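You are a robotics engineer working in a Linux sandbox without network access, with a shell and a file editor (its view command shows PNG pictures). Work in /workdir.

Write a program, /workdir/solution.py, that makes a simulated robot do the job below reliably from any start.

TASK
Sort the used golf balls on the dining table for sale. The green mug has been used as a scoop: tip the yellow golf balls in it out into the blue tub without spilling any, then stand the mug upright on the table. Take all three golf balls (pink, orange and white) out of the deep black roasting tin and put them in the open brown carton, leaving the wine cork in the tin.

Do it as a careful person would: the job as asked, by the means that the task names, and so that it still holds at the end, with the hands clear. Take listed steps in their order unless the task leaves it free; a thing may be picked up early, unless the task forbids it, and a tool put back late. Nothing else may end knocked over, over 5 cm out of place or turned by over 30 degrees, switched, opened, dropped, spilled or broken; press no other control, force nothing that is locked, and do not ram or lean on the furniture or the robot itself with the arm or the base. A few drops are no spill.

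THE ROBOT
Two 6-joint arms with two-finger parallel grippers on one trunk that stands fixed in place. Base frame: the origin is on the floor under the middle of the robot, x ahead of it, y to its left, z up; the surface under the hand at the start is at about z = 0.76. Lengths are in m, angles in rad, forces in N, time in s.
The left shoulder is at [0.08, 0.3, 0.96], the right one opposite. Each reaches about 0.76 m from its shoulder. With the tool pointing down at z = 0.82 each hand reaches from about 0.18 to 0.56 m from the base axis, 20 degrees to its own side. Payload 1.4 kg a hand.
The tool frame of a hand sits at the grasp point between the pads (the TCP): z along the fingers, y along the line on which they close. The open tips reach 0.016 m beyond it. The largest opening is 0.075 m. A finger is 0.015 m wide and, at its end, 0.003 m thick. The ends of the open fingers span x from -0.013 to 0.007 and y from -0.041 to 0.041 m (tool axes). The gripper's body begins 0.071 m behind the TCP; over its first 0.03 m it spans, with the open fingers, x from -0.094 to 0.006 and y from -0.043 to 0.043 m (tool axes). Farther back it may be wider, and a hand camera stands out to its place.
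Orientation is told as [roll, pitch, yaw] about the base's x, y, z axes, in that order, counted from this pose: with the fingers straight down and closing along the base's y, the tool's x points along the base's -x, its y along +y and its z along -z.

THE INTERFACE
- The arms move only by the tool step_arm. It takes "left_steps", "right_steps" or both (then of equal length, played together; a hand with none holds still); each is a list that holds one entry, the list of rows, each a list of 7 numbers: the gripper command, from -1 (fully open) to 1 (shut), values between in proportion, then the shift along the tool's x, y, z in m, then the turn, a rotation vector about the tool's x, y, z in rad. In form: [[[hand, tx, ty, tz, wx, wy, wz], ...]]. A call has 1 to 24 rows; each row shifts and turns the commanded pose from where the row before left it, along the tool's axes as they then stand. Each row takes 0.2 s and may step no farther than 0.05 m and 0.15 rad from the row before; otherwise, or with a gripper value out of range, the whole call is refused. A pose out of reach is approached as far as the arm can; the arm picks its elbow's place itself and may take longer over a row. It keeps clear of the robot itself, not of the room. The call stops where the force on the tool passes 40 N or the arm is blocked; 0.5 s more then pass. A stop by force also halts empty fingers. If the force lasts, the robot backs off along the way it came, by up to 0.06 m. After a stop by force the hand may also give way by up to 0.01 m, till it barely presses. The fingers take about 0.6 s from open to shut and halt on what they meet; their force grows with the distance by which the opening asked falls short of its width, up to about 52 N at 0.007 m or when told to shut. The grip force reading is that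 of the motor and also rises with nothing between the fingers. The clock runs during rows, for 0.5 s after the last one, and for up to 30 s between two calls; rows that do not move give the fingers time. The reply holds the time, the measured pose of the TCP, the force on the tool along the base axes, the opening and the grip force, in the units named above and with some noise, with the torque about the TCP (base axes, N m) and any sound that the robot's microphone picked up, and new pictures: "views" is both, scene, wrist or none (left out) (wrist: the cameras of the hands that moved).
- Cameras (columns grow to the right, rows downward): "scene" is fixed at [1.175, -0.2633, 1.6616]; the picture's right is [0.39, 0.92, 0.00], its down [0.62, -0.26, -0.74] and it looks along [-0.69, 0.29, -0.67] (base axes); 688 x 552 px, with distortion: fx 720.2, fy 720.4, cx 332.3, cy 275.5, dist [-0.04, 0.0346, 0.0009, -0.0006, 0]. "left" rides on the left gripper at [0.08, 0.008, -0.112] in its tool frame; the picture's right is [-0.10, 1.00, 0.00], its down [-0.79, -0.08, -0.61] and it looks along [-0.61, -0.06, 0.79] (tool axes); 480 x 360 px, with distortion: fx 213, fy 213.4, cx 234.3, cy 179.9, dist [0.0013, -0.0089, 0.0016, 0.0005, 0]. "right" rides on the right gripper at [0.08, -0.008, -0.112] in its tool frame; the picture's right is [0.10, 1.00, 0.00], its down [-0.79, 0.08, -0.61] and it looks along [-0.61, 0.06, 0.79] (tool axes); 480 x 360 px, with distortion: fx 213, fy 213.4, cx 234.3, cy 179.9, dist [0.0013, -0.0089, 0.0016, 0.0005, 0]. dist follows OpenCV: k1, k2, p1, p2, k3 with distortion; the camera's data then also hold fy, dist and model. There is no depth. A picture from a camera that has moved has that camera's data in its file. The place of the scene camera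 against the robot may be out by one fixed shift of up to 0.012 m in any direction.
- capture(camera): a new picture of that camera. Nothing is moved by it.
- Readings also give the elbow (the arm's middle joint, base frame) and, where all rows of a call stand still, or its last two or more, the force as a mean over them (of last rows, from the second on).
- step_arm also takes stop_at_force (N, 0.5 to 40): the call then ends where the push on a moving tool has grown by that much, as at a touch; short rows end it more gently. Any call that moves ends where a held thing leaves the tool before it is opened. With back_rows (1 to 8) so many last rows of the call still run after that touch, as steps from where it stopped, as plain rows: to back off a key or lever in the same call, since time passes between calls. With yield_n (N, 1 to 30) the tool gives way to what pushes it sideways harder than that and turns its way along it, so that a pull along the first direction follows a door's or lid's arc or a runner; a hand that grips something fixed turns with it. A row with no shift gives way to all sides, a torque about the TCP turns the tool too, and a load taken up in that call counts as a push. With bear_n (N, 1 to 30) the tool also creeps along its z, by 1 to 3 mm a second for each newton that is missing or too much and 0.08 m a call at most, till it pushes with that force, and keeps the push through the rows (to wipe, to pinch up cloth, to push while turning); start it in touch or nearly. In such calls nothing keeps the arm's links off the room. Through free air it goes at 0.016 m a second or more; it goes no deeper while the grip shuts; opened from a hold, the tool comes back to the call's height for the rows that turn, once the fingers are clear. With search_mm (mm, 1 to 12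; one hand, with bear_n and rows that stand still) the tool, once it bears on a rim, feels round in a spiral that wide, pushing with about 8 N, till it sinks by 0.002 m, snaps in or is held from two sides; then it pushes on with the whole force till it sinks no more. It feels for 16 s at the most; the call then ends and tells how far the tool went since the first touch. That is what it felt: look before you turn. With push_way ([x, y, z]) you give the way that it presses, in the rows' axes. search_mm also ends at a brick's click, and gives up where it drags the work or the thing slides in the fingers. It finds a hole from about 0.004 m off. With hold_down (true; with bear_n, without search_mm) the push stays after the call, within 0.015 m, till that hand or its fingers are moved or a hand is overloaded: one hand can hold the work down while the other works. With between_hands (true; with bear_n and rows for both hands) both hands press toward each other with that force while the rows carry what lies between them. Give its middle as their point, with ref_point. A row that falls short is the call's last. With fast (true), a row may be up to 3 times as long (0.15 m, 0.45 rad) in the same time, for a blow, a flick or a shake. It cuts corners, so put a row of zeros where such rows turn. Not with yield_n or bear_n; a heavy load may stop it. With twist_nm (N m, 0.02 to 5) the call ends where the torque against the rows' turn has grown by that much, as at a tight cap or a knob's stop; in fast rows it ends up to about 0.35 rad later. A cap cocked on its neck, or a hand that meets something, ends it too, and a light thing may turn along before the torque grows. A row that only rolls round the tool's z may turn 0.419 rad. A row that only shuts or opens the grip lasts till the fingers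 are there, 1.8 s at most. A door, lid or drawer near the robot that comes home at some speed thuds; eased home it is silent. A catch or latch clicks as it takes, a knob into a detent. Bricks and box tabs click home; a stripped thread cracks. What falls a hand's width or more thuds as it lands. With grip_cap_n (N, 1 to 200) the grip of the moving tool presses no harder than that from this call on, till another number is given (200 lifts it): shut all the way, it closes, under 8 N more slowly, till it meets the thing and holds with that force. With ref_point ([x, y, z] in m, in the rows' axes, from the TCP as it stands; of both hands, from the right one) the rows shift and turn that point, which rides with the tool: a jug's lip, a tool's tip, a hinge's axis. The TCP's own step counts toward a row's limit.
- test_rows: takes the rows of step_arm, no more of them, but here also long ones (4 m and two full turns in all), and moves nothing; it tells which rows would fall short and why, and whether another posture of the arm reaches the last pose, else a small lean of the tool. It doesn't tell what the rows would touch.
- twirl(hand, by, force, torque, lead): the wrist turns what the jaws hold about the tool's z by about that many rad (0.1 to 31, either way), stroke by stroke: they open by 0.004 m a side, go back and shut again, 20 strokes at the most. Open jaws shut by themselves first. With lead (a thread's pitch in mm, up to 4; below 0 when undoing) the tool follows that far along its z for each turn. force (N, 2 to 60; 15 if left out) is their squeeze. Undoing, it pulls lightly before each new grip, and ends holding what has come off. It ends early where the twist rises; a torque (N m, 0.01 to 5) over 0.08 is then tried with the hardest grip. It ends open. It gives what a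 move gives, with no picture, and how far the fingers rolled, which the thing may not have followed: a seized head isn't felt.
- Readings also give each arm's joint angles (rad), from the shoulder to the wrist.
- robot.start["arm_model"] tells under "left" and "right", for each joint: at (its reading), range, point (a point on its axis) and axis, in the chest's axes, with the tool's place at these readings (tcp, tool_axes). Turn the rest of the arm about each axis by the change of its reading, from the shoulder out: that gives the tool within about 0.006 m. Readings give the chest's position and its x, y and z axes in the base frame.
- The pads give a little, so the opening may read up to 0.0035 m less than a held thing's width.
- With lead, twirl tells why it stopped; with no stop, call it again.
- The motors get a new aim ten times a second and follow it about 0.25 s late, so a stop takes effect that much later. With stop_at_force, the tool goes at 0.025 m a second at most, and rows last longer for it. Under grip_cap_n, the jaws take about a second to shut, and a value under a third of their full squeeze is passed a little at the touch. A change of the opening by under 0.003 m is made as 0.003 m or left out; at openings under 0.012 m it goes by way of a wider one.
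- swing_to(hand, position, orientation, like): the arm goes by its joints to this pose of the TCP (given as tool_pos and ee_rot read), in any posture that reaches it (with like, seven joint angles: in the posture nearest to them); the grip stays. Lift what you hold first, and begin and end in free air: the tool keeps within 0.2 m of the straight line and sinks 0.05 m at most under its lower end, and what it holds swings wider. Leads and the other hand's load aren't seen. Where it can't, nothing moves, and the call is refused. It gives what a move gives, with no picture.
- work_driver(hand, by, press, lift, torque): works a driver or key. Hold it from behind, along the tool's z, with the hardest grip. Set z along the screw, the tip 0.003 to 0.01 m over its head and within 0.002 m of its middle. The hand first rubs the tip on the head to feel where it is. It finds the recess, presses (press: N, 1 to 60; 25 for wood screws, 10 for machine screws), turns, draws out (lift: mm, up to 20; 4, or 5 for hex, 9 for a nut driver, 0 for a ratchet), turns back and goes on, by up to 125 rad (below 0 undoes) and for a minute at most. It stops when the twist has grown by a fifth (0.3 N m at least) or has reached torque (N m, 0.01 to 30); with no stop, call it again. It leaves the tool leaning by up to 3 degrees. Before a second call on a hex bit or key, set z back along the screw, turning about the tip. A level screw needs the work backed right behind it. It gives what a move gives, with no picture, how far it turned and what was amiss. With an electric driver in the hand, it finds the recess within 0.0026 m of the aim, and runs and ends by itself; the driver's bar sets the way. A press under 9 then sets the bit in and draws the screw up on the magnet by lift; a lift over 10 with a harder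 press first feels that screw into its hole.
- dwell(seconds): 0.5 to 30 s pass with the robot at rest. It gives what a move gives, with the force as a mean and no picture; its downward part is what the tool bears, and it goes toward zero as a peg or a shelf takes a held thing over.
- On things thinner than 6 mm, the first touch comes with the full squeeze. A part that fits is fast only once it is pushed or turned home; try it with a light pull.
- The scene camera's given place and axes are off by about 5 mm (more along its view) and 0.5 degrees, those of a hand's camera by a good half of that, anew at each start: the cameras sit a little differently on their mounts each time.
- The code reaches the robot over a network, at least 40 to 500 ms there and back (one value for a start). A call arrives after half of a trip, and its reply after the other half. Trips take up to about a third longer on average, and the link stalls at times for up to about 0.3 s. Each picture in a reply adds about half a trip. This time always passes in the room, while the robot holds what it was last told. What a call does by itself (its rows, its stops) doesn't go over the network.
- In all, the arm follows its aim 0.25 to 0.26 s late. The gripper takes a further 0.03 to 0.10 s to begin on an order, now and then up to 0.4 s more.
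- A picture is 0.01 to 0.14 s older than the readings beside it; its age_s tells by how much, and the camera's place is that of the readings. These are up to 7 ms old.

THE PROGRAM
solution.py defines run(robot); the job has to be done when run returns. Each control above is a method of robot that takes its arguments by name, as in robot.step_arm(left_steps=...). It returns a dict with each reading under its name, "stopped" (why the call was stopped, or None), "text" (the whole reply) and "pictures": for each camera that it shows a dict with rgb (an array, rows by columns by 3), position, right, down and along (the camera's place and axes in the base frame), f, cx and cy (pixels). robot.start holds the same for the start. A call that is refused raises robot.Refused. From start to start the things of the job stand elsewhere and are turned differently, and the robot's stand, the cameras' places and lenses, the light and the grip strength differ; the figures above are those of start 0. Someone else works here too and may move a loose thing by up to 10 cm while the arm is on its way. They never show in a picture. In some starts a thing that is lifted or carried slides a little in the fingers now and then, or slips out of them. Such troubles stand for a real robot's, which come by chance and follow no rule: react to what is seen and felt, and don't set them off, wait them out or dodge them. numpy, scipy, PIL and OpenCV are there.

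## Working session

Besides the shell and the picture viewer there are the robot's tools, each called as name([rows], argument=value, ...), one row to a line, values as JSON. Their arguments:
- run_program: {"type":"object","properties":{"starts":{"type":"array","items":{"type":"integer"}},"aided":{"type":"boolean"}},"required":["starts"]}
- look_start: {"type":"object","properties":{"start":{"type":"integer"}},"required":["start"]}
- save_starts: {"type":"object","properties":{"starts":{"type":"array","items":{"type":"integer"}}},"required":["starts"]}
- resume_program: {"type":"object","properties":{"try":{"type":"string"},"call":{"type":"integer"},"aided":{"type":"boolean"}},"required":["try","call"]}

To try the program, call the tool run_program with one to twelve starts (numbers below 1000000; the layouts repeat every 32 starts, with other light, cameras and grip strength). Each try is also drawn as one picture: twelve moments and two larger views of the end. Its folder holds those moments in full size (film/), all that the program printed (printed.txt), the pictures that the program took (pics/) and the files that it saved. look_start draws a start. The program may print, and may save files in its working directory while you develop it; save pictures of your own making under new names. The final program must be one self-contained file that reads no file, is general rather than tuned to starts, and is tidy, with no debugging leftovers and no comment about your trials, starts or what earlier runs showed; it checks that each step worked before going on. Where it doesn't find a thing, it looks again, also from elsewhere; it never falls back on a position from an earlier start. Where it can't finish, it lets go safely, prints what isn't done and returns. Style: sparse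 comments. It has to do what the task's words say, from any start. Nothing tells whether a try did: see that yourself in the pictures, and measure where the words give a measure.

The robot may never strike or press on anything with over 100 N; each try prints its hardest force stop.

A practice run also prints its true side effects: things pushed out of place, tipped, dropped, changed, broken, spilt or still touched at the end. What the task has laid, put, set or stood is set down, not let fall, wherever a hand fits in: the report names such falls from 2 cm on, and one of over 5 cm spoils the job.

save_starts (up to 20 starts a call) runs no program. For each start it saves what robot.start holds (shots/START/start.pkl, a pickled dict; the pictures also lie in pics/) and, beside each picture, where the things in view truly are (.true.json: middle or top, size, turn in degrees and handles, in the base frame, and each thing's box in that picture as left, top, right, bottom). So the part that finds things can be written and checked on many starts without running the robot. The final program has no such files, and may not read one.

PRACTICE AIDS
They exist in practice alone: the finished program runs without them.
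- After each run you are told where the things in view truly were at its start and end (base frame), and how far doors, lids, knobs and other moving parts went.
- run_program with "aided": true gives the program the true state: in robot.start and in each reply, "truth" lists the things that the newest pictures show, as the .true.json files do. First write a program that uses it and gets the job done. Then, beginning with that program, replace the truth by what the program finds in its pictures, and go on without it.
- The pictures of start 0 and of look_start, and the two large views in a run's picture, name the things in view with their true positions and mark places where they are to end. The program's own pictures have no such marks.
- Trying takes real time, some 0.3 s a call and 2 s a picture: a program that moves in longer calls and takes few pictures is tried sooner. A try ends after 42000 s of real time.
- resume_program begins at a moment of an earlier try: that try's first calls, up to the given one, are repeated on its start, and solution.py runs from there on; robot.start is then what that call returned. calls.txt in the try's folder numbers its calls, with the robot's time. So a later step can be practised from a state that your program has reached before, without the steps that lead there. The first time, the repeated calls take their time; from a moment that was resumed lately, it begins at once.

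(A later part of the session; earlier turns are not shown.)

View /workdir/dev/m.png

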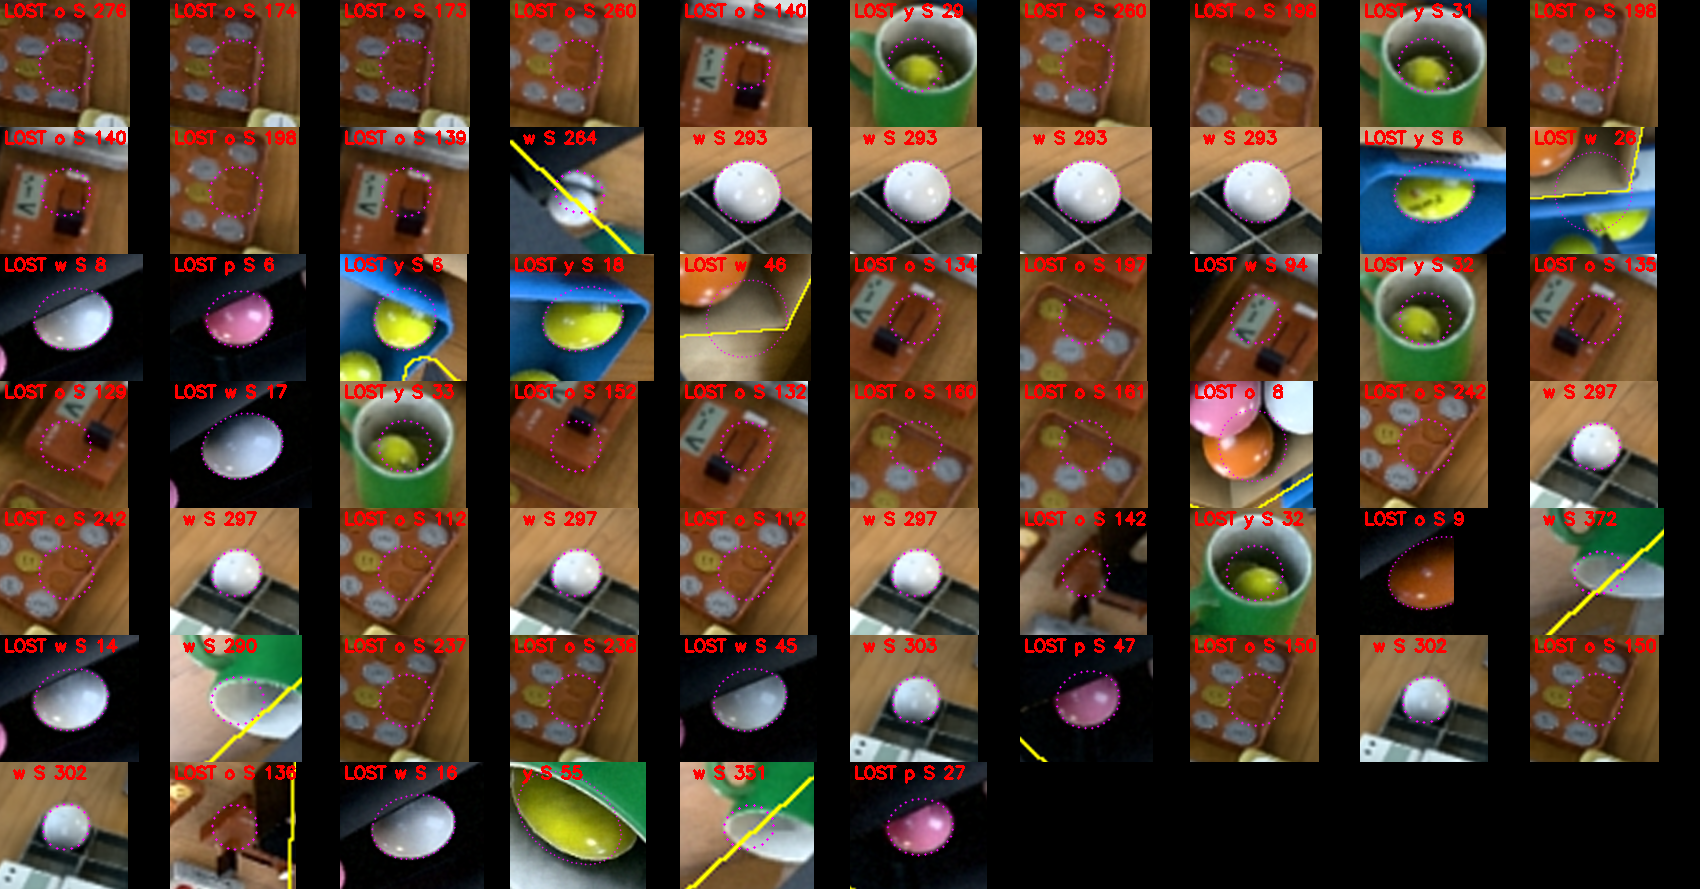

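```bash
cd /workdir/dev; wc -l p*_*.py; cat p1_geometry.py p2_vision.py
```

```text
  135 p1_geometry.py
  268 p2_vision.py
  326 p3_find.py
  192 p4_arm.py
  175 p5_plan.py
  473 p6_task.py
   28 pour_search.py
 1597 total
"""Tips the mug's golf balls into the tub, then moves the tin's three balls to the carton."""
import copy
import itertools

import cv2
import numpy as np
from scipy import ndimage
from scipy.optimize import least_squares
from scipy.spatial.transform import Rotation

HOMES = {"orange": "carton", "white": "carton", "pink": "carton", "yellow": "tub"}
SALE = ("orange", "white", "pink")
TABLE = 0.76
MIDDLE = np.array([0.52, 0.0, TABLE])  # of the part of the table that the hands reach
BALL_R = 0.0214
MUG_R, MUG_H, MUG_MIDDLE = 0.039, 0.095, np.array([0.003, 0.0, 0.045])
HANDLE = 0.001 * np.array([(x, 0, z) for x, z in [(41, 13), (48, 15), (56, 20), (63, 28), (69, 39), (72.5, 51), (71.5, 62),
                                                  (67, 71), (60, 77), (52, 79), (43, 76)]])  # its middle line
TUB = (0.13, 0.13, 0.045, 0.014)  # length, width, height, corner radius
CARTON = (0.14, 0.10, 0.045, 0.001)
TIN = (0.275, 0.20, 0.075, 0.016)
CORK_R, CORK_H = 0.012, 0.048
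OPENING, RELEASE = 0.075, 0.049
CAMERA = np.array([0.08, 0.0, -0.112])  # in the tool frame
BALL_IN_TOOL = np.array([-0.003, 0.0, 0.004])
PINCH_Z, PINCH_TOP = 0.078, 0.091  # the height of the grip on the mug's wall: aimed at, and at the most
PINCH_OPENING = 0.022
POUR = [(0, 0.085), (15, 0.06), (30, 0.04), (45, 0.03), (57, 0.028), (68, 0.028), (76, 0.028), (84, 0.028), (92, 0.028),
        (101, 0.028), (110, 0.028)]  # tilt in degrees, and how far the lip stays short of the tub's middle
UP = np.array([0.0, 0.0, 1.0])
FINGERS_DOWN = np.diag([-1.0, 1.0, -1.0])
rad = np.radians


# ---------------------------------------------------------------- geometry

def rot(v):
    return cv2.Rodrigues(np.asarray(v, float))[0]


def rotvec(R):
    return Rotation.from_matrix(R).as_rotvec()


def about_z(angle):
    return rot([0.0, 0.0, angle])


def unit(v):
    return v / np.maximum(np.linalg.norm(v, axis=-1, keepdims=True), 1e-9)


def heading(angle):
    return np.array([np.cos(angle), np.sin(angle), 0.0])


def bearing(v):
    return np.arctan2(v[1], v[0])


def wrap(angle, period=2 * np.pi):
    return (angle + period / 2) % period - period / 2


def apart(a, b):
    return float(np.hypot(a[0] - b[0], a[1] - b[1]))


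def hand_axes(yaw, lean):
    """Tool axes with the fingers leaning from straight down toward the heading yaw."""
    return about_z(yaw) @ rot([0.0, -lean, 0.0]) @ FINGERS_DOWN


class Pose:
    def __init__(self, p, R):
        self.p, self.R = np.array(p, float), np.array(R, float)

    def __matmul__(self, other):
        if isinstance(other, Pose):
            return Pose(self.p + self.R @ other.p, self.R @ other.R)
        return np.asarray(other, float) @ self.R.T + self.p

    def inv(self):
        return Pose(-self.R.T @ self.p, self.R.T)

    def shifted(self, d):
        return Pose(self.p + d, self.R)

    def toward(self, other, t):
        return Pose(self.p + t * (other.p - self.p), self.R @ rot(t * rotvec(self.R.T @ other.R)))

    def gap(self, other):
        return np.linalg.norm(other.p - self.p), np.linalg.norm(rotvec(self.R.T @ other.R))

    @property
    def yaw(self):
        return bearing(self.R[:, 0])


def standing(x, y, yaw, z=TABLE):
    return Pose([x, y, z], about_z(yaw))


def ring(radius, z, n=48):
    t = np.linspace(0, 2 * np.pi, n, endpoint=False)
    return np.c_[radius * np.cos(t), radius * np.sin(t), np.full(n, z)]


def outline(box, z, inset=0.0):
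    """Points round a box's rounded outline at the height z."""
    a, b, r = box[0] / 2 - inset, box[1] / 2 - inset, max(box[3] - inset, 0.0005)
    corners = []
    for k, (sx, sy) in enumerate([(1, 1), (-1, 1), (-1, -1), (1, -1)]):
        t = (k + np.linspace(0, 1, 5)) * np.pi / 2
        corners.append(np.c_[sx * (a - r) + r * np.cos(t), sy * (b - r) + r * np.sin(t), np.full(5, z)])
    return np.vstack(corners)


def mug_body():
    return np.vstack([ring(MUG_R - 0.004, 0), ring(MUG_R - 0.001, 0.0015), ring(MUG_R, 0.005), ring(MUG_R, MUG_H - 0.001)])


def mug_handle():
    around = unit(np.array([d for d in itertools.product((-1, 0, 1), repeat=3) if any(d)])) * [0.0045, 0.0065, 0.0045]
    return (HANDLE[:, None] + around).reshape(-1, 3)


def mug_points():
    return np.vstack([*[ring(MUG_R, z, 24) for z in np.linspace(0, MUG_H, 9)], ring(0.02, 0, 8), mug_handle()[::3]])


def ball_points(middle):
    return middle + np.vstack([ring(BALL_R * np.cos(t), BALL_R * np.sin(t), 12) for t in rad([-75, -45, -15, 15, 45, 75])])


# ---------------------------------------------------------------- pictures

class View:
    """One picture with its camera; a hand's picture also knows what the hand hides."""

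    def __init__(self, picture, tool=None, opening=OPENING):
        self.rgb = picture["rgb"].astype(np.float32)
        self.h, self.w = self.rgb.shape[:2]
        self.eye = np.array(picture["position"], float)
        self.axes = np.array([picture["right"], picture["down"], picture["along"]], float)
        self.f = np.array([picture["f"], picture.get("fy", picture["f"])], float)
        self.c = np.array([picture["cx"], picture["cy"]], float)
        self.dist = np.array(picture.get("dist", np.zeros(5)), float)
        self.tool = tool
        self.sway = 1e-4 if tool is None else 0.05  # how far the camera may lean unbeknown, in rad
        self.hidden = np.zeros((self.h, self.w), np.uint8)
        self.layers = {}
        if tool is not None:
            self.hide_hand(opening)

    def hide_hand(self, opening):
        finger = np.array([[0.006, 0, 0.017], [-0.011, 0, 0.017], [0.006, 0.003, 0.017], [0.008, 0, -0.06],
                           [-0.09, 0, -0.06], [0.008, 0.03, -0.054], [0.008, 0.03, -0.075]])
        body = [[x, y, z] for x in (-0.09, 0.006) for y in (-0.06, 0.06) for z in (-0.064, -0.11)]
        for part in (body, *[(finger + [0, opening / 2, 0]) * [1, s, 1] for s in (-1, 1)]):
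            self.hidden |= self.region(self.tool @ part)
        self.hidden = cv2.dilate(self.hidden, cv2.getStructuringElement(cv2.MORPH_ELLIPSE, (11, 11)))

    def without(self, *bodies):
        """The same picture, less what these convex bodies hide."""
        other = copy.copy(self)
        for body in bodies:
            other.hidden = other.hidden | cv2.dilate(self.region(body), np.ones((7, 7), np.uint8))
        return other

    def within(self, mouth):
        """The same picture, as far as it shows through an opening."""
        other = copy.copy(self)
        other.hidden = self.hidden | (1 - self.region(mouth))
        return other

    def moved(self, by, sway):
        """The same picture, taken from a corrected place."""
        other = copy.copy(self)
        other.eye, other.axes, other.tool, other.sway = by @ self.eye, self.axes @ by.R.T, by @ self.tool, sway
        return other

    def project(self, points):
        v = (np.asarray(points, float) - self.eye) @ self.axes.T
        xy = v[..., :2] / np.maximum(v[..., 2:], 0.005)
        r2 = np.minimum((xy ** 2).sum(-1, keepdims=True), 2.5)
        k1, k2, p1, p2, k3 = self.dist
        skew = np.array([p2, p1])
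        xy = xy * (1 + r2 * (k1 + r2 * (k2 + r2 * k3)) + 2 * np.clip(xy @ skew, -0.01, 0.01)[..., None]) + r2 * skew
        return xy * self.f + self.c

    def rays(self, uv):
        K = np.array([[self.f[0], 0, self.c[0]], [0, self.f[1], self.c[1]], [0, 0, 1]])
        xy = cv2.undistortPoints(np.asarray(uv, float).reshape(-1, 1, 2), K, self.dist).reshape(-1, 2)
        return unit(np.c_[xy, np.ones(len(xy))] @ self.axes)

    def at_height(self, uv, z):
        d = self.rays(uv)
        return self.eye + d * ((z - self.eye[2]) / np.minimum(d[:, 2], -1e-3))[:, None]

    def pixels_per_m(self, point):
        return self.f[0] / max((point - self.eye) @ self.axes[2], 0.02)

    def sample(self, layer, uv):
        flat = np.clip(uv.reshape(-1, 2), -1e4, 1e4)
        return ndimage.map_coordinates(layer, flat.T[::-1], order=1, mode="nearest").reshape(uv.shape[:-1])

    def shows(self, uv):
        u, v = np.moveaxis(np.clip(uv, -9, 9999).round().astype(int), -1, 0)
        inside = (u > 0) & (v > 0) & (u < self.w - 1) & (v < self.h - 1)
        return inside & (self.hidden[v.clip(0, self.h - 1), u.clip(0, self.w - 1)] == 0)

    def region(self, points):
        mask = np.zeros((self.h, self.w), np.uint8)
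        uv = np.clip(self.project(points), -3000, 3000)
        cv2.fillConvexPoly(mask, cv2.convexHull((uv * 8).round().astype(np.int32)), 1, shift=3)
        return mask

    def layer(self, name):
        """How strongly each pixel has a colour, in grey levels."""
        if name not in self.layers:
            r, g, b = cv2.split(cv2.GaussianBlur(self.rgb, (0, 0), 0.7))
            self.layers[name] = LAYERS[name](r, g, b)
        return self.layers[name]

    def mask(self, name, slack=0.0):
        share, least = MASKS[name]
        level = self.layer(name)
        return ((level > (share - slack) * self.layer("light")) & (level > least)).astype(np.uint8)

    def blobs(self, mask, least=12):
        n, labels, stats, middles = cv2.connectedComponentsWithStats(mask.astype(np.uint8))
        order = [i for i in np.argsort(-stats[:, 4]) if i > 0 and stats[i, 4] >= least]
        return [(labels == i, stats[i, 4], middles[i]) for i in order[:25]]


LAYERS = {
    "light": lambda r, g, b: np.maximum(np.maximum(r, g), b),
    "grey": lambda r, g, b: (r + g + b) / 3,
    "red": lambda r, g, b: r,
    "warm": lambda r, g, b: r - b,
    "green": lambda r, g, b: np.minimum(g - r, g - b),
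    "blue": lambda r, g, b: np.minimum(b - r, 2 * (b - g)),
    "yellow": lambda r, g, b: np.minimum(r, g) - b - np.abs(r - g),
    "orange": lambda r, g, b: np.minimum(r - g, 3 * (g - b) + 0.1 * r),
    "pink": lambda r, g, b: np.minimum(r - g, 3 * (b - g) + 0.45 * r),
    "black": lambda r, g, b: np.maximum(np.clip((34 - np.maximum(r, b)) / 16, 0, 1), 0.8 * (b < 110) * (b > r) * (b < 1.4 * g)),
    "white": lambda r, g, b: np.minimum(np.minimum(r, g), b) - 0.4 * np.maximum(r - b, 0),
}
MASKS = {"green": (0.17, 9), "blue": (0.38, 18), "yellow": (0.42, 18), "orange": (0.42, 30), "pink": (0.27, 16),
         "white": (0.68, 60)}  # least share of the brightness, and least level


def rim_of_hull(view, points, spacing=4.0):
    """Points along the outline of a convex body in a picture, and the outline's outward normals."""
    uv = view.project(points)
    order = cv2.convexHull(uv.astype(np.float32), returnPoints=False).ravel()
    return along_path(view, points[np.r_[order, order[0]]], uv.mean(0), spacing)


def along_path(view, path, inside, spacing=4.0):
    uv = view.project(path)
    step = np.diff(uv, axis=0)
    length = np.minimum(np.linalg.norm(step, axis=1), 500) + 1e-6
    s = np.r_[0, np.cumsum(length)]
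    at = np.linspace(0, s[-1], int(np.clip(s[-1] / spacing, 12, 200)) + 1)[:-1] + 1e-7
    i = np.searchsorted(s, at) - 1
    points = path[i] + ((at - s[i]) / length[i])[:, None] * (path[i + 1] - path[i])
    normals = unit(step[i] @ np.array([[0, 1], [-1, 0]]))
    return points, normals * np.sign(((uv[i] - inside) * normals).sum(1, keepdims=True))


def colour_step(name):
    def strength(view, lines):
        level = view.sample(view.layer(name), lines)
        light = view.sample(view.layer("light"), lines)
        drop = -np.gradient(level, axis=1) * 2
        coloured = np.roll(level / (light + 10), 5, axis=1) > 0.6 * MASKS[name][0]
        return drop * coloured / 6
    return strength


def fit_edges(view, model, place, start, spread, reaches=(16, 10, 6, 4, 3, 3)):
    """Moves a model's parameters till its edges lie on the picture's.

    Returns the parameters, the share of its visible edges that were met, and the share that is visible.
    """
    start, spread = np.array(start, float), np.array(spread, float)
    x = start.copy()
    met = seen = 0.0
    for reach in reaches:
        pose = place(x)
        points, normals = zip(*[edges(view, pose) for edges, _ in model])
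        cuts = np.cumsum([len(p) for p in points])[:-1]
        points, normals = np.vstack(points), np.vstack(normals)
        local, uv = pose.inv() @ points, view.project(points)
        offsets = np.arange(-reach - 3, reach + 3.1, 0.5)
        lines = uv[:, None] + offsets[:, None] * normals[:, None]
        score = np.vstack([strength(view, part) for (_, strength), part in zip(model, np.split(lines, cuts))])
        score *= view.shows(lines) * (np.abs(offsets) <= reach)
        best = np.argmax(score * np.exp(-0.5 * (offsets / reach) ** 2), axis=1).clip(1, len(offsets) - 2)
        lo, mid, hi = (score[np.arange(len(uv)), best + k] for k in (-1, 0, 1))
        shift = offsets[best] + 0.25 * np.clip((hi - lo) / np.maximum(2 * mid - lo - hi, 1e-6), -1, 1)
        visible = view.shows(uv + 2 * normals) & view.shows(uv - 2 * normals)
        weight = np.clip(mid, 0, 1) * (mid > 0.4) * visible * view.shows(uv + (shift + 1.5)[:, None] * normals)
        if (weight > 0).sum() < 8:
            return x, 0.0, visible.mean()
        target = (uv * normals).sum(1) + shift

        def miss(y):
            return (view.project(place(y) @ local) * normals).sum(1) - target

        for _ in range(3):
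            e = miss(x)
            J = np.stack([(miss(x + 0.01 * d) - e) / 0.01 for d in np.diag(spread)], axis=1)
            w = weight / (1 + (e / (0.25 * reach)) ** 2) / (0.3 * reach) ** 2
            x = x - spread * np.linalg.solve(J.T @ (J * w[:, None]) + np.eye(len(x)), J.T @ (w * e) + (x - start) / spread)
        met = ((np.abs(miss(x)) < 1.5) & (weight > 0)).sum() / max(visible.sum(), 1)
        seen = visible.mean()
    return x, met, seen


def any_step(view, lines):
    change = sum(np.gradient(view.sample(view.layer(name), lines), axis=1) ** 2 for name in ("grey", "warm", "green"))
    return 2 * np.sqrt(change) / (2.5 + 0.025 * view.sample(view.layer("light"), lines))


def dark_step(view, lines):
    light = view.sample(view.layer("light"), lines)
    return 2 * np.gradient(light, axis=1) / 6 * (np.roll(light, 5, axis=1) < 30)


def card_step(view, lines):
    """The step up from a carton's shaded inside to its lit rim."""
    red = view.sample(view.layer("red"), lines)
    brown = np.roll(view.sample(view.layer("warm"), lines) > 0.25 * red + 3, 4, axis=1)
    return 2 * np.gradient(red, axis=1) / (2 + 0.02 * red) * brown


def card_border(view, lines):
    red = view.sample(view.layer("red"), lines)
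    return any_step(view, lines) * np.roll(view.sample(view.layer("warm"), lines) > 0.2 * red + 3, 4, axis=1)


def mug_edges(view, pose, with_handle=True):
    """The border of the mug's green outside."""
    eye = pose.inv() @ view.eye
    body, handle = pose @ mug_body(), pose @ mug_handle()
    points, normals = rim_of_hull(view, body)
    keep = cv2.dilate(view.region(handle), np.ones((5, 5), np.uint8)).astype(np.float32)
    keep = (view.sample(keep, view.project(points)) < 0.5) | (not with_handle)
    parts = []
    if eye[2] > MUG_H:
        keep &= (pose.inv() @ points)[:, 2] < MUG_H - 0.004
        t = bearing(eye) + np.linspace(-0.9, 0.9, 25) * np.arccos(min(MUG_R / np.hypot(*eye[:2]), 1))
        lip = pose @ np.c_[(MUG_R - 0.001) * np.cos(t), (MUG_R - 0.001) * np.sin(t), 0 * t + MUG_H]
        parts.append(along_path(view, lip, view.project(pose @ [0, 0, -0.05])))
    parts.append((points[keep], normals[keep]))
    points, normals = rim_of_hull(view, handle, 2.5)
    keep = cv2.dilate(view.region(body), np.ones((5, 5), np.uint8)).astype(np.float32)
    keep = (view.sample(keep, view.project(points)) < 0.5) & with_handle
    parts.append((points[keep], normals[keep]))
    return np.vstack([p for p, _ in parts]), np.vstack([n for _, n in parts])


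def box_body(box):
    return np.vstack([outline(box, 0.002, 0.001), outline(box, box[2])])


def box_edges(box):
    return lambda view, pose: rim_of_hull(view, pose @ box_body(box))


def tin_edges(view, pose):
    """The tin's outline without its foot, where the walls mirror the table."""
    points, normals = rim_of_hull(view, pose @ box_body(TIN))
    keep = (pose.inv() @ points)[:, 2] > 0.3 * TIN[2]
    return points[keep], normals[keep]


def carton_edges(view, pose):
    rim = pose @ outline(CARTON, CARTON[2], 0.003)
    return along_path(view, np.vstack([rim, rim[:1]]), view.project(rim.mean(0)))


def ball_edges(view, pose):
    sight = pose.p - view.eye
    sine = BALL_R / np.linalg.norm(sight)
    a = unit(np.cross(sight, view.axes[0]))
    disc = ring(BALL_R * np.sqrt(1 - sine ** 2), -BALL_R * sine) @ np.array([a, np.cross(unit(sight), a), unit(sight)])
    return along_path(view, pose.p + np.vstack([disc, disc[:1]]), view.project(pose.p), 2.5)


def on_table(view):
    """Places a thing by x, y, z, yaw and the two angles by which the hand leans unbeknown to its motors."""
    pivot = view.eye if view.tool is None else view.tool.p

    def place(x):
        back = rot([-x[4], -x[5], 0.0])
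        return Pose(pivot + back @ (x[:3] - pivot), back @ about_z(x[3]))
    return place
```

```bash
cd /workdir/dev; cat p3_find.py
```

```text
# ---------------------------------------------------------------- finding things

MODELS = {  # each thing's edges, and how they look
    "mug": [(mug_edges, colour_step("green"))],
    "mug body": [(lambda view, pose: mug_edges(view, pose, False), colour_step("green"))],
    "tub": [(box_edges(TUB), colour_step("blue"))],
    "carton": [(carton_edges, card_step), (box_edges(CARTON), card_border)],
    "tin": [(tin_edges, dark_step)],
    "ball": [(ball_edges, any_step)],
}


class Sighting:
    """A thing's pose on the table, its pose as the leaning camera sees it, and the shares of its edges that fit and show."""

    def __init__(self, view, x, met, seen):
        self.pose, self.lean, self.apparent = Pose(x[:3], about_z(x[3])), x[4:], on_table(view)(x)
        self.met, self.seen = met, seen


def in_zone(p, margin=0.0):
    return 0.28 - margin < p[0] < 0.76 + margin and abs(p[1]) < 0.55 + margin


def fit_standing(view, model, pose, turn=0.2, lean=(0.0, 0.0)):
    height, reaches = (0.001, (8, 6, 4, 3, 3)) if view.tool is None else (0.006, (18, 12, 8, 5, 3, 3))
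    start = [*pose.p[:2], TABLE, pose.yaw, *lean]
    spread = [0.02, 0.02, height, turn, view.sway, view.sway]
    return Sighting(view, *fit_edges(view, MODELS[model], on_table(view), start, spread, reaches))


def fit_again(view, model, pose):
    """Fits a thing at or close to the place where it was."""
    best = fit_standing(view, model, pose, 0.1)
    for shift in ring(0.01, 0.0, 5):
        if best.met < 0.78:
            best = max(best, fit_standing(view, model, pose.shifted(shift), 0.1), key=lambda s: s.met)
    return best


def overlap(view, mask, body, pose, mouth=None):
    drawn = view.region(pose @ body) & (1 - view.hidden)
    if mouth is not None and view.eye[2] > TABLE + mouth[0, 2]:
        drawn &= 1 - view.region(pose @ mouth)
    return cv2.countNonZero(drawn & mask) / max(cv2.countNonZero(drawn | mask), 1)


def climb(score, x, steps):
    x, best = np.array(x, float), score(x)
    for scale in (1.0, 0.5, 0.25):
        for _ in range(6):
            tries = [x + sign * scale * d for d in np.diag(steps) for sign in (-1, 1)]
            values = [score(t) for t in tries]
            if max(values) <= best:
                break
            x, best = tries[int(np.argmax(values))], max(values)
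    return x, best


def blob_poses(view, mask, body, size, height, yaws, near, mouth=None):
    """Rough poses of the blobs that could be the thing, best first."""
    found = []
    for blob, area, middle in view.blobs(mask & (1 - view.hidden), 60):
        p = view.at_height(middle, TABLE + height)[0]
        share = area / (size * view.pixels_per_m(p)) ** 2
        if not in_zone(p, 0.03) or not 0.1 < share < 4 or (near is not None and apart(p, near) > 0.2):
            continue
        blob = blob.astype(np.uint8)

        def score(x):
            return overlap(view, blob, body, standing(*x), mouth)
        x = max(([p[0], p[1], yaw] for yaw in yaws), key=score)
        x, _ = climb(score, x, [0.016, 0.016, 0.2])
        x, value = climb(score, max(([x[0], x[1], x[2] + yaw] for yaw in yaws), key=score), [0.006, 0.006, 0.15])
        found.append((value, standing(*x)))
    return [pose for value, pose in sorted(found, key=lambda f: -f[0]) if value > 0.35][:3]


def best_of(sightings, met=0.55, seen=0.35):
    good = [s for s in sightings if s.met > met and s.seen > seen and in_zone(s.pose.p)]
    return max(good, key=lambda s: s.met + 0.5 * s.seen, default=None)


def find_mug(view, near=None):
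    """The upright mug; its x axis points along the handle."""
    green = view.mask("green")
    filled = cv2.morphologyEx(green, cv2.MORPH_CLOSE, np.ones((3, 3), np.uint8))
    found = []
    for pose in blob_poses(view, filled, mug_body()[::3], 0.075, 0.04, [0.0], near, ring(MUG_R - 0.003, MUG_H, 16)):
        body = fit_standing(view, "mug body", pose)
        level = np.clip(view.layer("green") / (view.layer("light") + 10), 0, 0.15)
        clear = 1.0 - cv2.dilate(view.region(body.apparent @ mug_body()), np.ones((3, 3), np.uint8))
        scores = []
        yaws = rad(np.arange(0, 360, 4))
        for yaw in yaws:
            turned = body.apparent @ standing(0, 0, yaw - body.pose.yaw, 0)
            uv = view.project(turned @ np.vstack([HANDLE, (HANDLE[1:] + HANDLE[:-1]) / 2]))
            scores.append(((view.sample(level, uv) - 0.05) * view.sample(clear, uv) * view.shows(uv)).sum())
        scores = ndimage.gaussian_filter1d(np.array(scores), 1, mode="wrap") - 0.01 * np.cos(yaws)
        pose = standing(*body.pose.p[:2], yaws[np.argmax(scores)])
        found.append(fit_standing(view, "mug", pose, lean=body.lean))
    return best_of(found)


def find_tub(view, near=None):
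    poses = blob_poses(view, view.mask("blue"), box_body(TUB), 0.13, 0.03, rad([0, 22, 45, 67]), near)
    return best_of(fit_standing(view, "tub", pose) for pose in poses)


def top_view(view, z, cell):
    """The picture laid flat on the plane at z, where it shows that plane, and the cells' places."""
    x, y = np.meshgrid(np.arange(0.2, 0.88, cell), np.arange(-0.62, 0.62, cell), indexing="ij")
    uv = view.project(np.stack([x, y, np.full_like(x, z)], -1))
    maps = np.clip(uv, -9, 9999).astype(np.float32)
    flat = cv2.remap(cv2.GaussianBlur(view.rgb, (0, 0), 0.6), maps[..., 0], maps[..., 1], cv2.INTER_LINEAR)
    return flat, view.shows(uv).astype(np.float32), x, y


def stencil(cell, yaw, inside):
    """A kernel over the cells whose places in a frame turned by yaw are inside."""
    k = np.arange(-int(0.2 / cell), int(0.2 / cell) + 1) * cell
    x, y = np.meshgrid(k, k, indexing="ij")
    kernel = inside(x * np.cos(yaw) + y * np.sin(yaw), y * np.cos(yaw) - x * np.sin(yaw)).astype(np.float32)
    return kernel / kernel.sum()


def peaks(scores, yaws, x, y, near, count):
    best, which = np.max(scores, axis=0), np.argmax(scores, axis=0)
    best[(x < 0.3) | (x > 0.67) | (np.abs(y) > 0.5)] = -9
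    if near is not None:
        best[np.hypot(x - near[0], y - near[1]) > 0.16] = -9
    poses = []
    for _ in range(count):
        i = np.unravel_index(np.argmax(best), best.shape)
        poses.append((best[i], standing(x[i], y[i], yaws[which[i]])))
        best[np.hypot(x - x[i], y - y[i]) < 0.015] = -9
    return poses


def find_tin(view, near=None):
    cell, yaws = 0.005, rad(np.arange(-90, 90, 7.5))
    flat, shown, x, y = top_view(view, TABLE + 0.6 * TIN[2], cell)
    black = (LAYERS["black"](*cv2.split(flat)) - 0.4) * shown
    a, b = TIN[0] / 2, TIN[1] / 2
    scores = []
    for yaw in yaws:
        inner = stencil(cell, yaw, lambda u, v: (abs(u) < a) & (abs(v) < b))
        outer = stencil(cell, yaw, lambda u, v: (abs(u) < a + 0.04) & (abs(v) < b + 0.04) & ((abs(u) > a) | (abs(v) > b)))
        scores.append(cv2.filter2D(black, -1, inner - 0.3 * outer, borderType=cv2.BORDER_CONSTANT))
    (value, pose), = peaks(scores, yaws, x, y, near, 1)
    if value < 0.15:
        return None
    around = view.region(pose @ np.vstack([ring(0.22, 0, 16), ring(0.22, TIN[2], 16)])) & (1 - view.hidden)
    around &= view.layer("black") > 0.5

    def score(t):
        return overlap(view, around, box_body(TIN), standing(*t))
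    rough = [climb(score, [*pose.p[:2], pose.yaw + turn], [0.016, 0.016, 0.15]) for turn in rad([0, 45, 90, 135])]
    return best_of(fit_standing(view, "tin", standing(*at)) for at, share in rough if share > 0.45)


def find_carton(view, near=None):
    cell, yaws = 0.003, rad(np.arange(-90, 90, 6))
    flat, shown, x, y = top_view(view, TABLE + CARTON[2], cell)
    r, g, b = cv2.split(np.log(cv2.GaussianBlur(flat, (0, 0), 1.0) + 6))
    woody = (r - g > 0.08) & (r - g < 0.55) & (g - b > 0.1) & (g > 3.2) & (shown > 0)
    if not woody.any():
        return None
    depth = (g - b) - 0.5 * g
    brown = (np.clip((depth - np.percentile(depth[woody], 40)) / 0.5, 0, 1) * woody - 0.3) * shown
    red = np.log(flat[..., 0] + 10)
    slope = [np.clip(d / 0.05, -2, 2) * cv2.erode(shown, np.ones((3, 3))) for d in np.gradient(red)]
    a, c = CARTON[0] / 2 - 0.003, CARTON[1] / 2 - 0.003
    scores = []
    for yaw in yaws:
        score = 2 * cv2.filter2D(brown, -1, stencil(cell, yaw, lambda u, v: (abs(u) < a) & (abs(v) < c)))
        for k in range(4):
            out, half = (a, c) if k % 2 == 0 else (c, a)
            side = yaw + k * np.pi / 2
            rise = np.clip(slope[0] * np.cos(side) + slope[1] * np.sin(side), 0, 1).astype(np.float32)
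            score += 0.4 * cv2.filter2D(rise, -1, stencil(cell, side, lambda u, v: (abs(u - out) < 0.004) & (abs(v) < half)))
        scores.append(score)
    found = [fit_again(view, "carton", pose) for value, pose in peaks(scores, yaws, x, y, near, 2) if value > 0.6]
    return best_of(found, met=0.56, seen=0.5)


def fit_ball(view, p):
    """A ball's middle from its outline; the farther off it is, the more its height is taken as known."""
    reaches = [max(BALL_R * view.pixels_per_m(p) * k, 2.0) for k in (0.35, 0.25, 0.15, 0.1, 0.08)]
    spread = [0.02, 0.02, 0.001 if view.tool is None else 0.02]
    fitted, met, seen = fit_edges(view, MODELS["ball"], lambda x: Pose(x, np.eye(3)), p, spread, reaches)
    if abs(fitted[2] - p[2]) > 0.035:
        return fitted, 0.0, seen
    trust = 1 / (1 + (np.linalg.norm(fitted - view.eye) / 0.2) ** 4)
    return trust * fitted + (1 - trust) * view.at_height(view.project(fitted), p[2])[0], met, seen


def ball_flaws(view, colour, mask, p):
    """How far a ball's disc falls short of having this colour and of standing out from what is round it."""
    middle, edge = view.project(p), view.project(ball_edges(view, Pose(p, np.eye(3)))[0])
    *discs, around = (middle + k * (edge - middle) for k in (0.2, 0.4, 0.6, 0.8, 1.22))
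    disc = np.vstack(discs)[view.shows(np.vstack(discs))]
    inside, shown = view.sample(mask, disc) > 0, view.shows(discs[-1]) & view.shows(around)
    if inside.sum() <= 0.45 * len(disc) or shown.mean() < 0.25:
        return 9.0
    light = view.sample(view.layer("light"), disc[inside])
    if colour != max(HOMES, key=lambda c: np.median(view.sample(view.layer(c), disc[inside]) / light) - MASKS[c][0]):
        return 9.0
    inner, outer = (view.sample(view.layer(colour), uv[shown]) for uv in (discs[-1], around))
    return 0.5 * (1 - inside.mean()) + 0.8 * np.mean(inner < 1.1 * outer + 12)


def find_balls(view, colour, near=None, within=0.2, doubt=0.6):
    """The middles of the balls of a colour that lie at about the table's height, best first."""
    found = []
    for slack in (0.0, 0.07, 0.14):
        mask = cv2.morphologyEx(view.mask(colour, slack), cv2.MORPH_CLOSE, np.ones((3, 3), np.uint8)) & (1 - view.hidden)
        depth = cv2.distanceTransform(ndimage.binary_fill_holes(mask).astype(np.uint8), cv2.DIST_L2, 5)
        depth = cv2.GaussianBlur(depth, (0, 0), 1)
        v, u = np.nonzero((depth == ndimage.maximum_filter(depth, 7)) & (depth > 1.5))
        for i in np.argsort(-depth[v, u])[:200]:
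            p = view.at_height([u[i], v[i]], TABLE + BALL_R + 0.003)[0]
            if not in_zone(p) or (near is not None and apart(p, near) > within):
                continue
            if not 0.35 < depth[v[i], u[i]] / (BALL_R * view.pixels_per_m(p)) < 1.45:
                continue
            if any(apart(p, q) < 0.02 and flaws < 0.3 for flaws, q in found):
                continue
            p, met, seen = fit_ball(view, p)
            flaws = (1 - met) + ball_flaws(view, colour, mask, p) + 0.2 * (1 - seen) + 0.5 * slack
            if flaws < doubt * (0.75 if colour == "white" else 1.0) and seen > 0.3:
                found.append((flaws, p))
    found = [p for _, p in sorted(found, key=lambda f: f[0])]
    return [p for i, p in enumerate(found) if all(apart(p, q) > 0.03 for q in found[:i])]


def find_cork(view, tin):
    r, g, b = cv2.split(cv2.GaussianBlur(view.rgb, (0, 0), 1))
    size = int(0.045 * view.pixels_per_m(tin.p)) | 1
    raised = cv2.morphologyEx(r, cv2.MORPH_TOPHAT, np.ones((size, size), np.uint8))
    tan = (r - b > 0.2 * r) & (r - g > 0.08 * r) & (r - g < 0.4 * r) & (g > b) & (raised > 18)
    mask = tan & (view.region(tin @ outline(TIN, TIN[2], 0.006)) > view.hidden)
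    for _, area, middle in view.blobs(cv2.morphologyEx(mask.astype(np.uint8), cv2.MORPH_OPEN, np.ones((4, 4)))):
        p = view.at_height(middle, TABLE + CORK_H / 2)[0]
        if 0.25 < area / (2 * CORK_R * CORK_H * view.pixels_per_m(p) ** 2) < 1.6:
            return p
    return None


def stretch(view, places):
    """By what factor the scene camera's given place makes the boxes seem too large."""
    heights = [fit_edges(view, MODELS[name], on_table(view), [*pose.p, pose.yaw, 0, 0], [0.1] * 4 + [view.sway] * 2, (3, 3, 2, 2))[0][2]
               for name, pose in places.items() if name != "mug"]
    return 1 + np.clip((np.median(heights or [TABLE]) - TABLE) / (view.eye[2] - TABLE), -0.04, 0.04)


def locate(view, things):
    """The move of the camera that lays the edges of all these things on the picture's, or None."""
    things = [(model, pose) for model, pose in things if unit(pose.p - view.eye) @ view.axes[2] > 0.5]
    if len(things) < 3:
        return None
    scene = [(lambda _, world, drawn=edges(view, pose): (world @ drawn[0], drawn[1]), strength)
             for model, pose in things for edges, strength in MODELS[model]]
    weights = np.array([0.5 if model == "ball" else 1.0 for model, _ in things])

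    def place(x):
        return Pose(view.tool.p + x[:3] - rot(x[3:]) @ view.tool.p, rot(x[3:]))

    def fit(start, reaches):
        return fit_edges(view, scene, place, start, [0.012] * 3 + [0.06] * 3, reaches)

    def matches(x):
        """How many things fit, and how many are in sight."""
        met, seen = np.transpose([fit_edges(view, MODELS[model], lambda _: place(x) @ pose, [0], [1], (3,))[1:] for model, pose in things])
        return weights @ (met * np.minimum(2 * seen, 1)), weights @ np.minimum(2 * seen, 1), x

    fits = []
    for width in range(3 if view.sway > 0.02 else 1):
        turns = [t for t in itertools.product(range(-2, 3), range(-2, 3), range(-1, 2)) if max(map(abs, t)) == width]
        rough = sorted((fit([0, 0, 0, *0.07 * np.array(t)], (20, 14, 9, 6)) for t in turns), key=lambda f: -f[1])
        fits += [matches(fit(x, (9, 6, 4, 3, 3))[0]) for x, _, _ in rough[:5]]
        fitting, in_sight, x = max(fits, key=lambda f: f[0])
        if fitting > 0.75 * in_sight:
            break
    return place(x).inv() if fitting > max(1.8, 0.45 * in_sight) else None


def tub_stays(view, tub):
    """Whether the blue that shows round the tub's place lies within its outline, however little of it shows."""
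    blue = (view.layer("blue") > 0.5 * view.layer("light") + 15) & (view.region(tub @ ring(0.2, 0.02)) > view.hidden)
    inside = view.region(tub @ np.vstack([outline(TUB, z, -0.012) for z in (0.0, TUB[2])]))
    return (blue > inside).sum() < 0.025 * inside.sum()


def mug_in_hand(view, guess):
    """The mug's pose in the tool frame, if its wall is between the fingers, and the share of its edges that fit."""
    green = max(view.blobs(view.mask("green") & (1 - view.hidden)), key=lambda blob: blob[1], default=None)
    if green is None:
        return guess, 0.0
    blob, body = green[0].astype(np.uint8), mug_body()[::3]
    tries = [Pose(np.zeros(3), rot([0, pitch, 0])) @ guess @ standing(0, 0, 0, -slid)
             for pitch in rad([-30, -15, 0, 15, 30]) for slid in (0.0, 0.01, 0.02, 0.03)]
    best = (guess, 0.0)
    for held in [guess, *sorted(tries, key=lambda t: -overlap(view, blob, body, view.tool @ t))[:4]]:
        def place(x):
            return view.tool @ Pose(x[:3], rot(x[3:])) @ held
        spread = [0.01, 0.005, 0.01, 0.15, 0.15, 0.15]
        x, met, seen = fit_edges(view, MODELS["mug"], place, np.zeros(6), spread, (24, 16, 10, 6, 4, 3, 3))
        if seen > 0.4 and met > best[1]:
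            best = (view.tool.inv() @ place(x), met)
        if best[1] > 0.85:
            break
    return best


def mug_contents(view, mug):
    """The side, counted from the handle, on which the mug's top ball leans on the wall; None if no ball shows."""
    mug = fit_standing(view, "mug", mug, 0.05).apparent
    view = view.within(mug @ ring(MUG_R - 0.004, MUG_H))
    yellow = view.mask("yellow") & (1 - view.hidden)
    if yellow.sum() < 0.015 * (1 - view.hidden).sum():
        return None
    bright = yellow & (view.layer("light") > 0.6 * np.percentile(view.layer("light")[yellow > 0], 80))
    return max(rad(np.arange(0, 360, 10)), key=lambda side: overlap(view, bright, ball_points(0.0135 * heading(side) + 0.062 * UP), mug))
```

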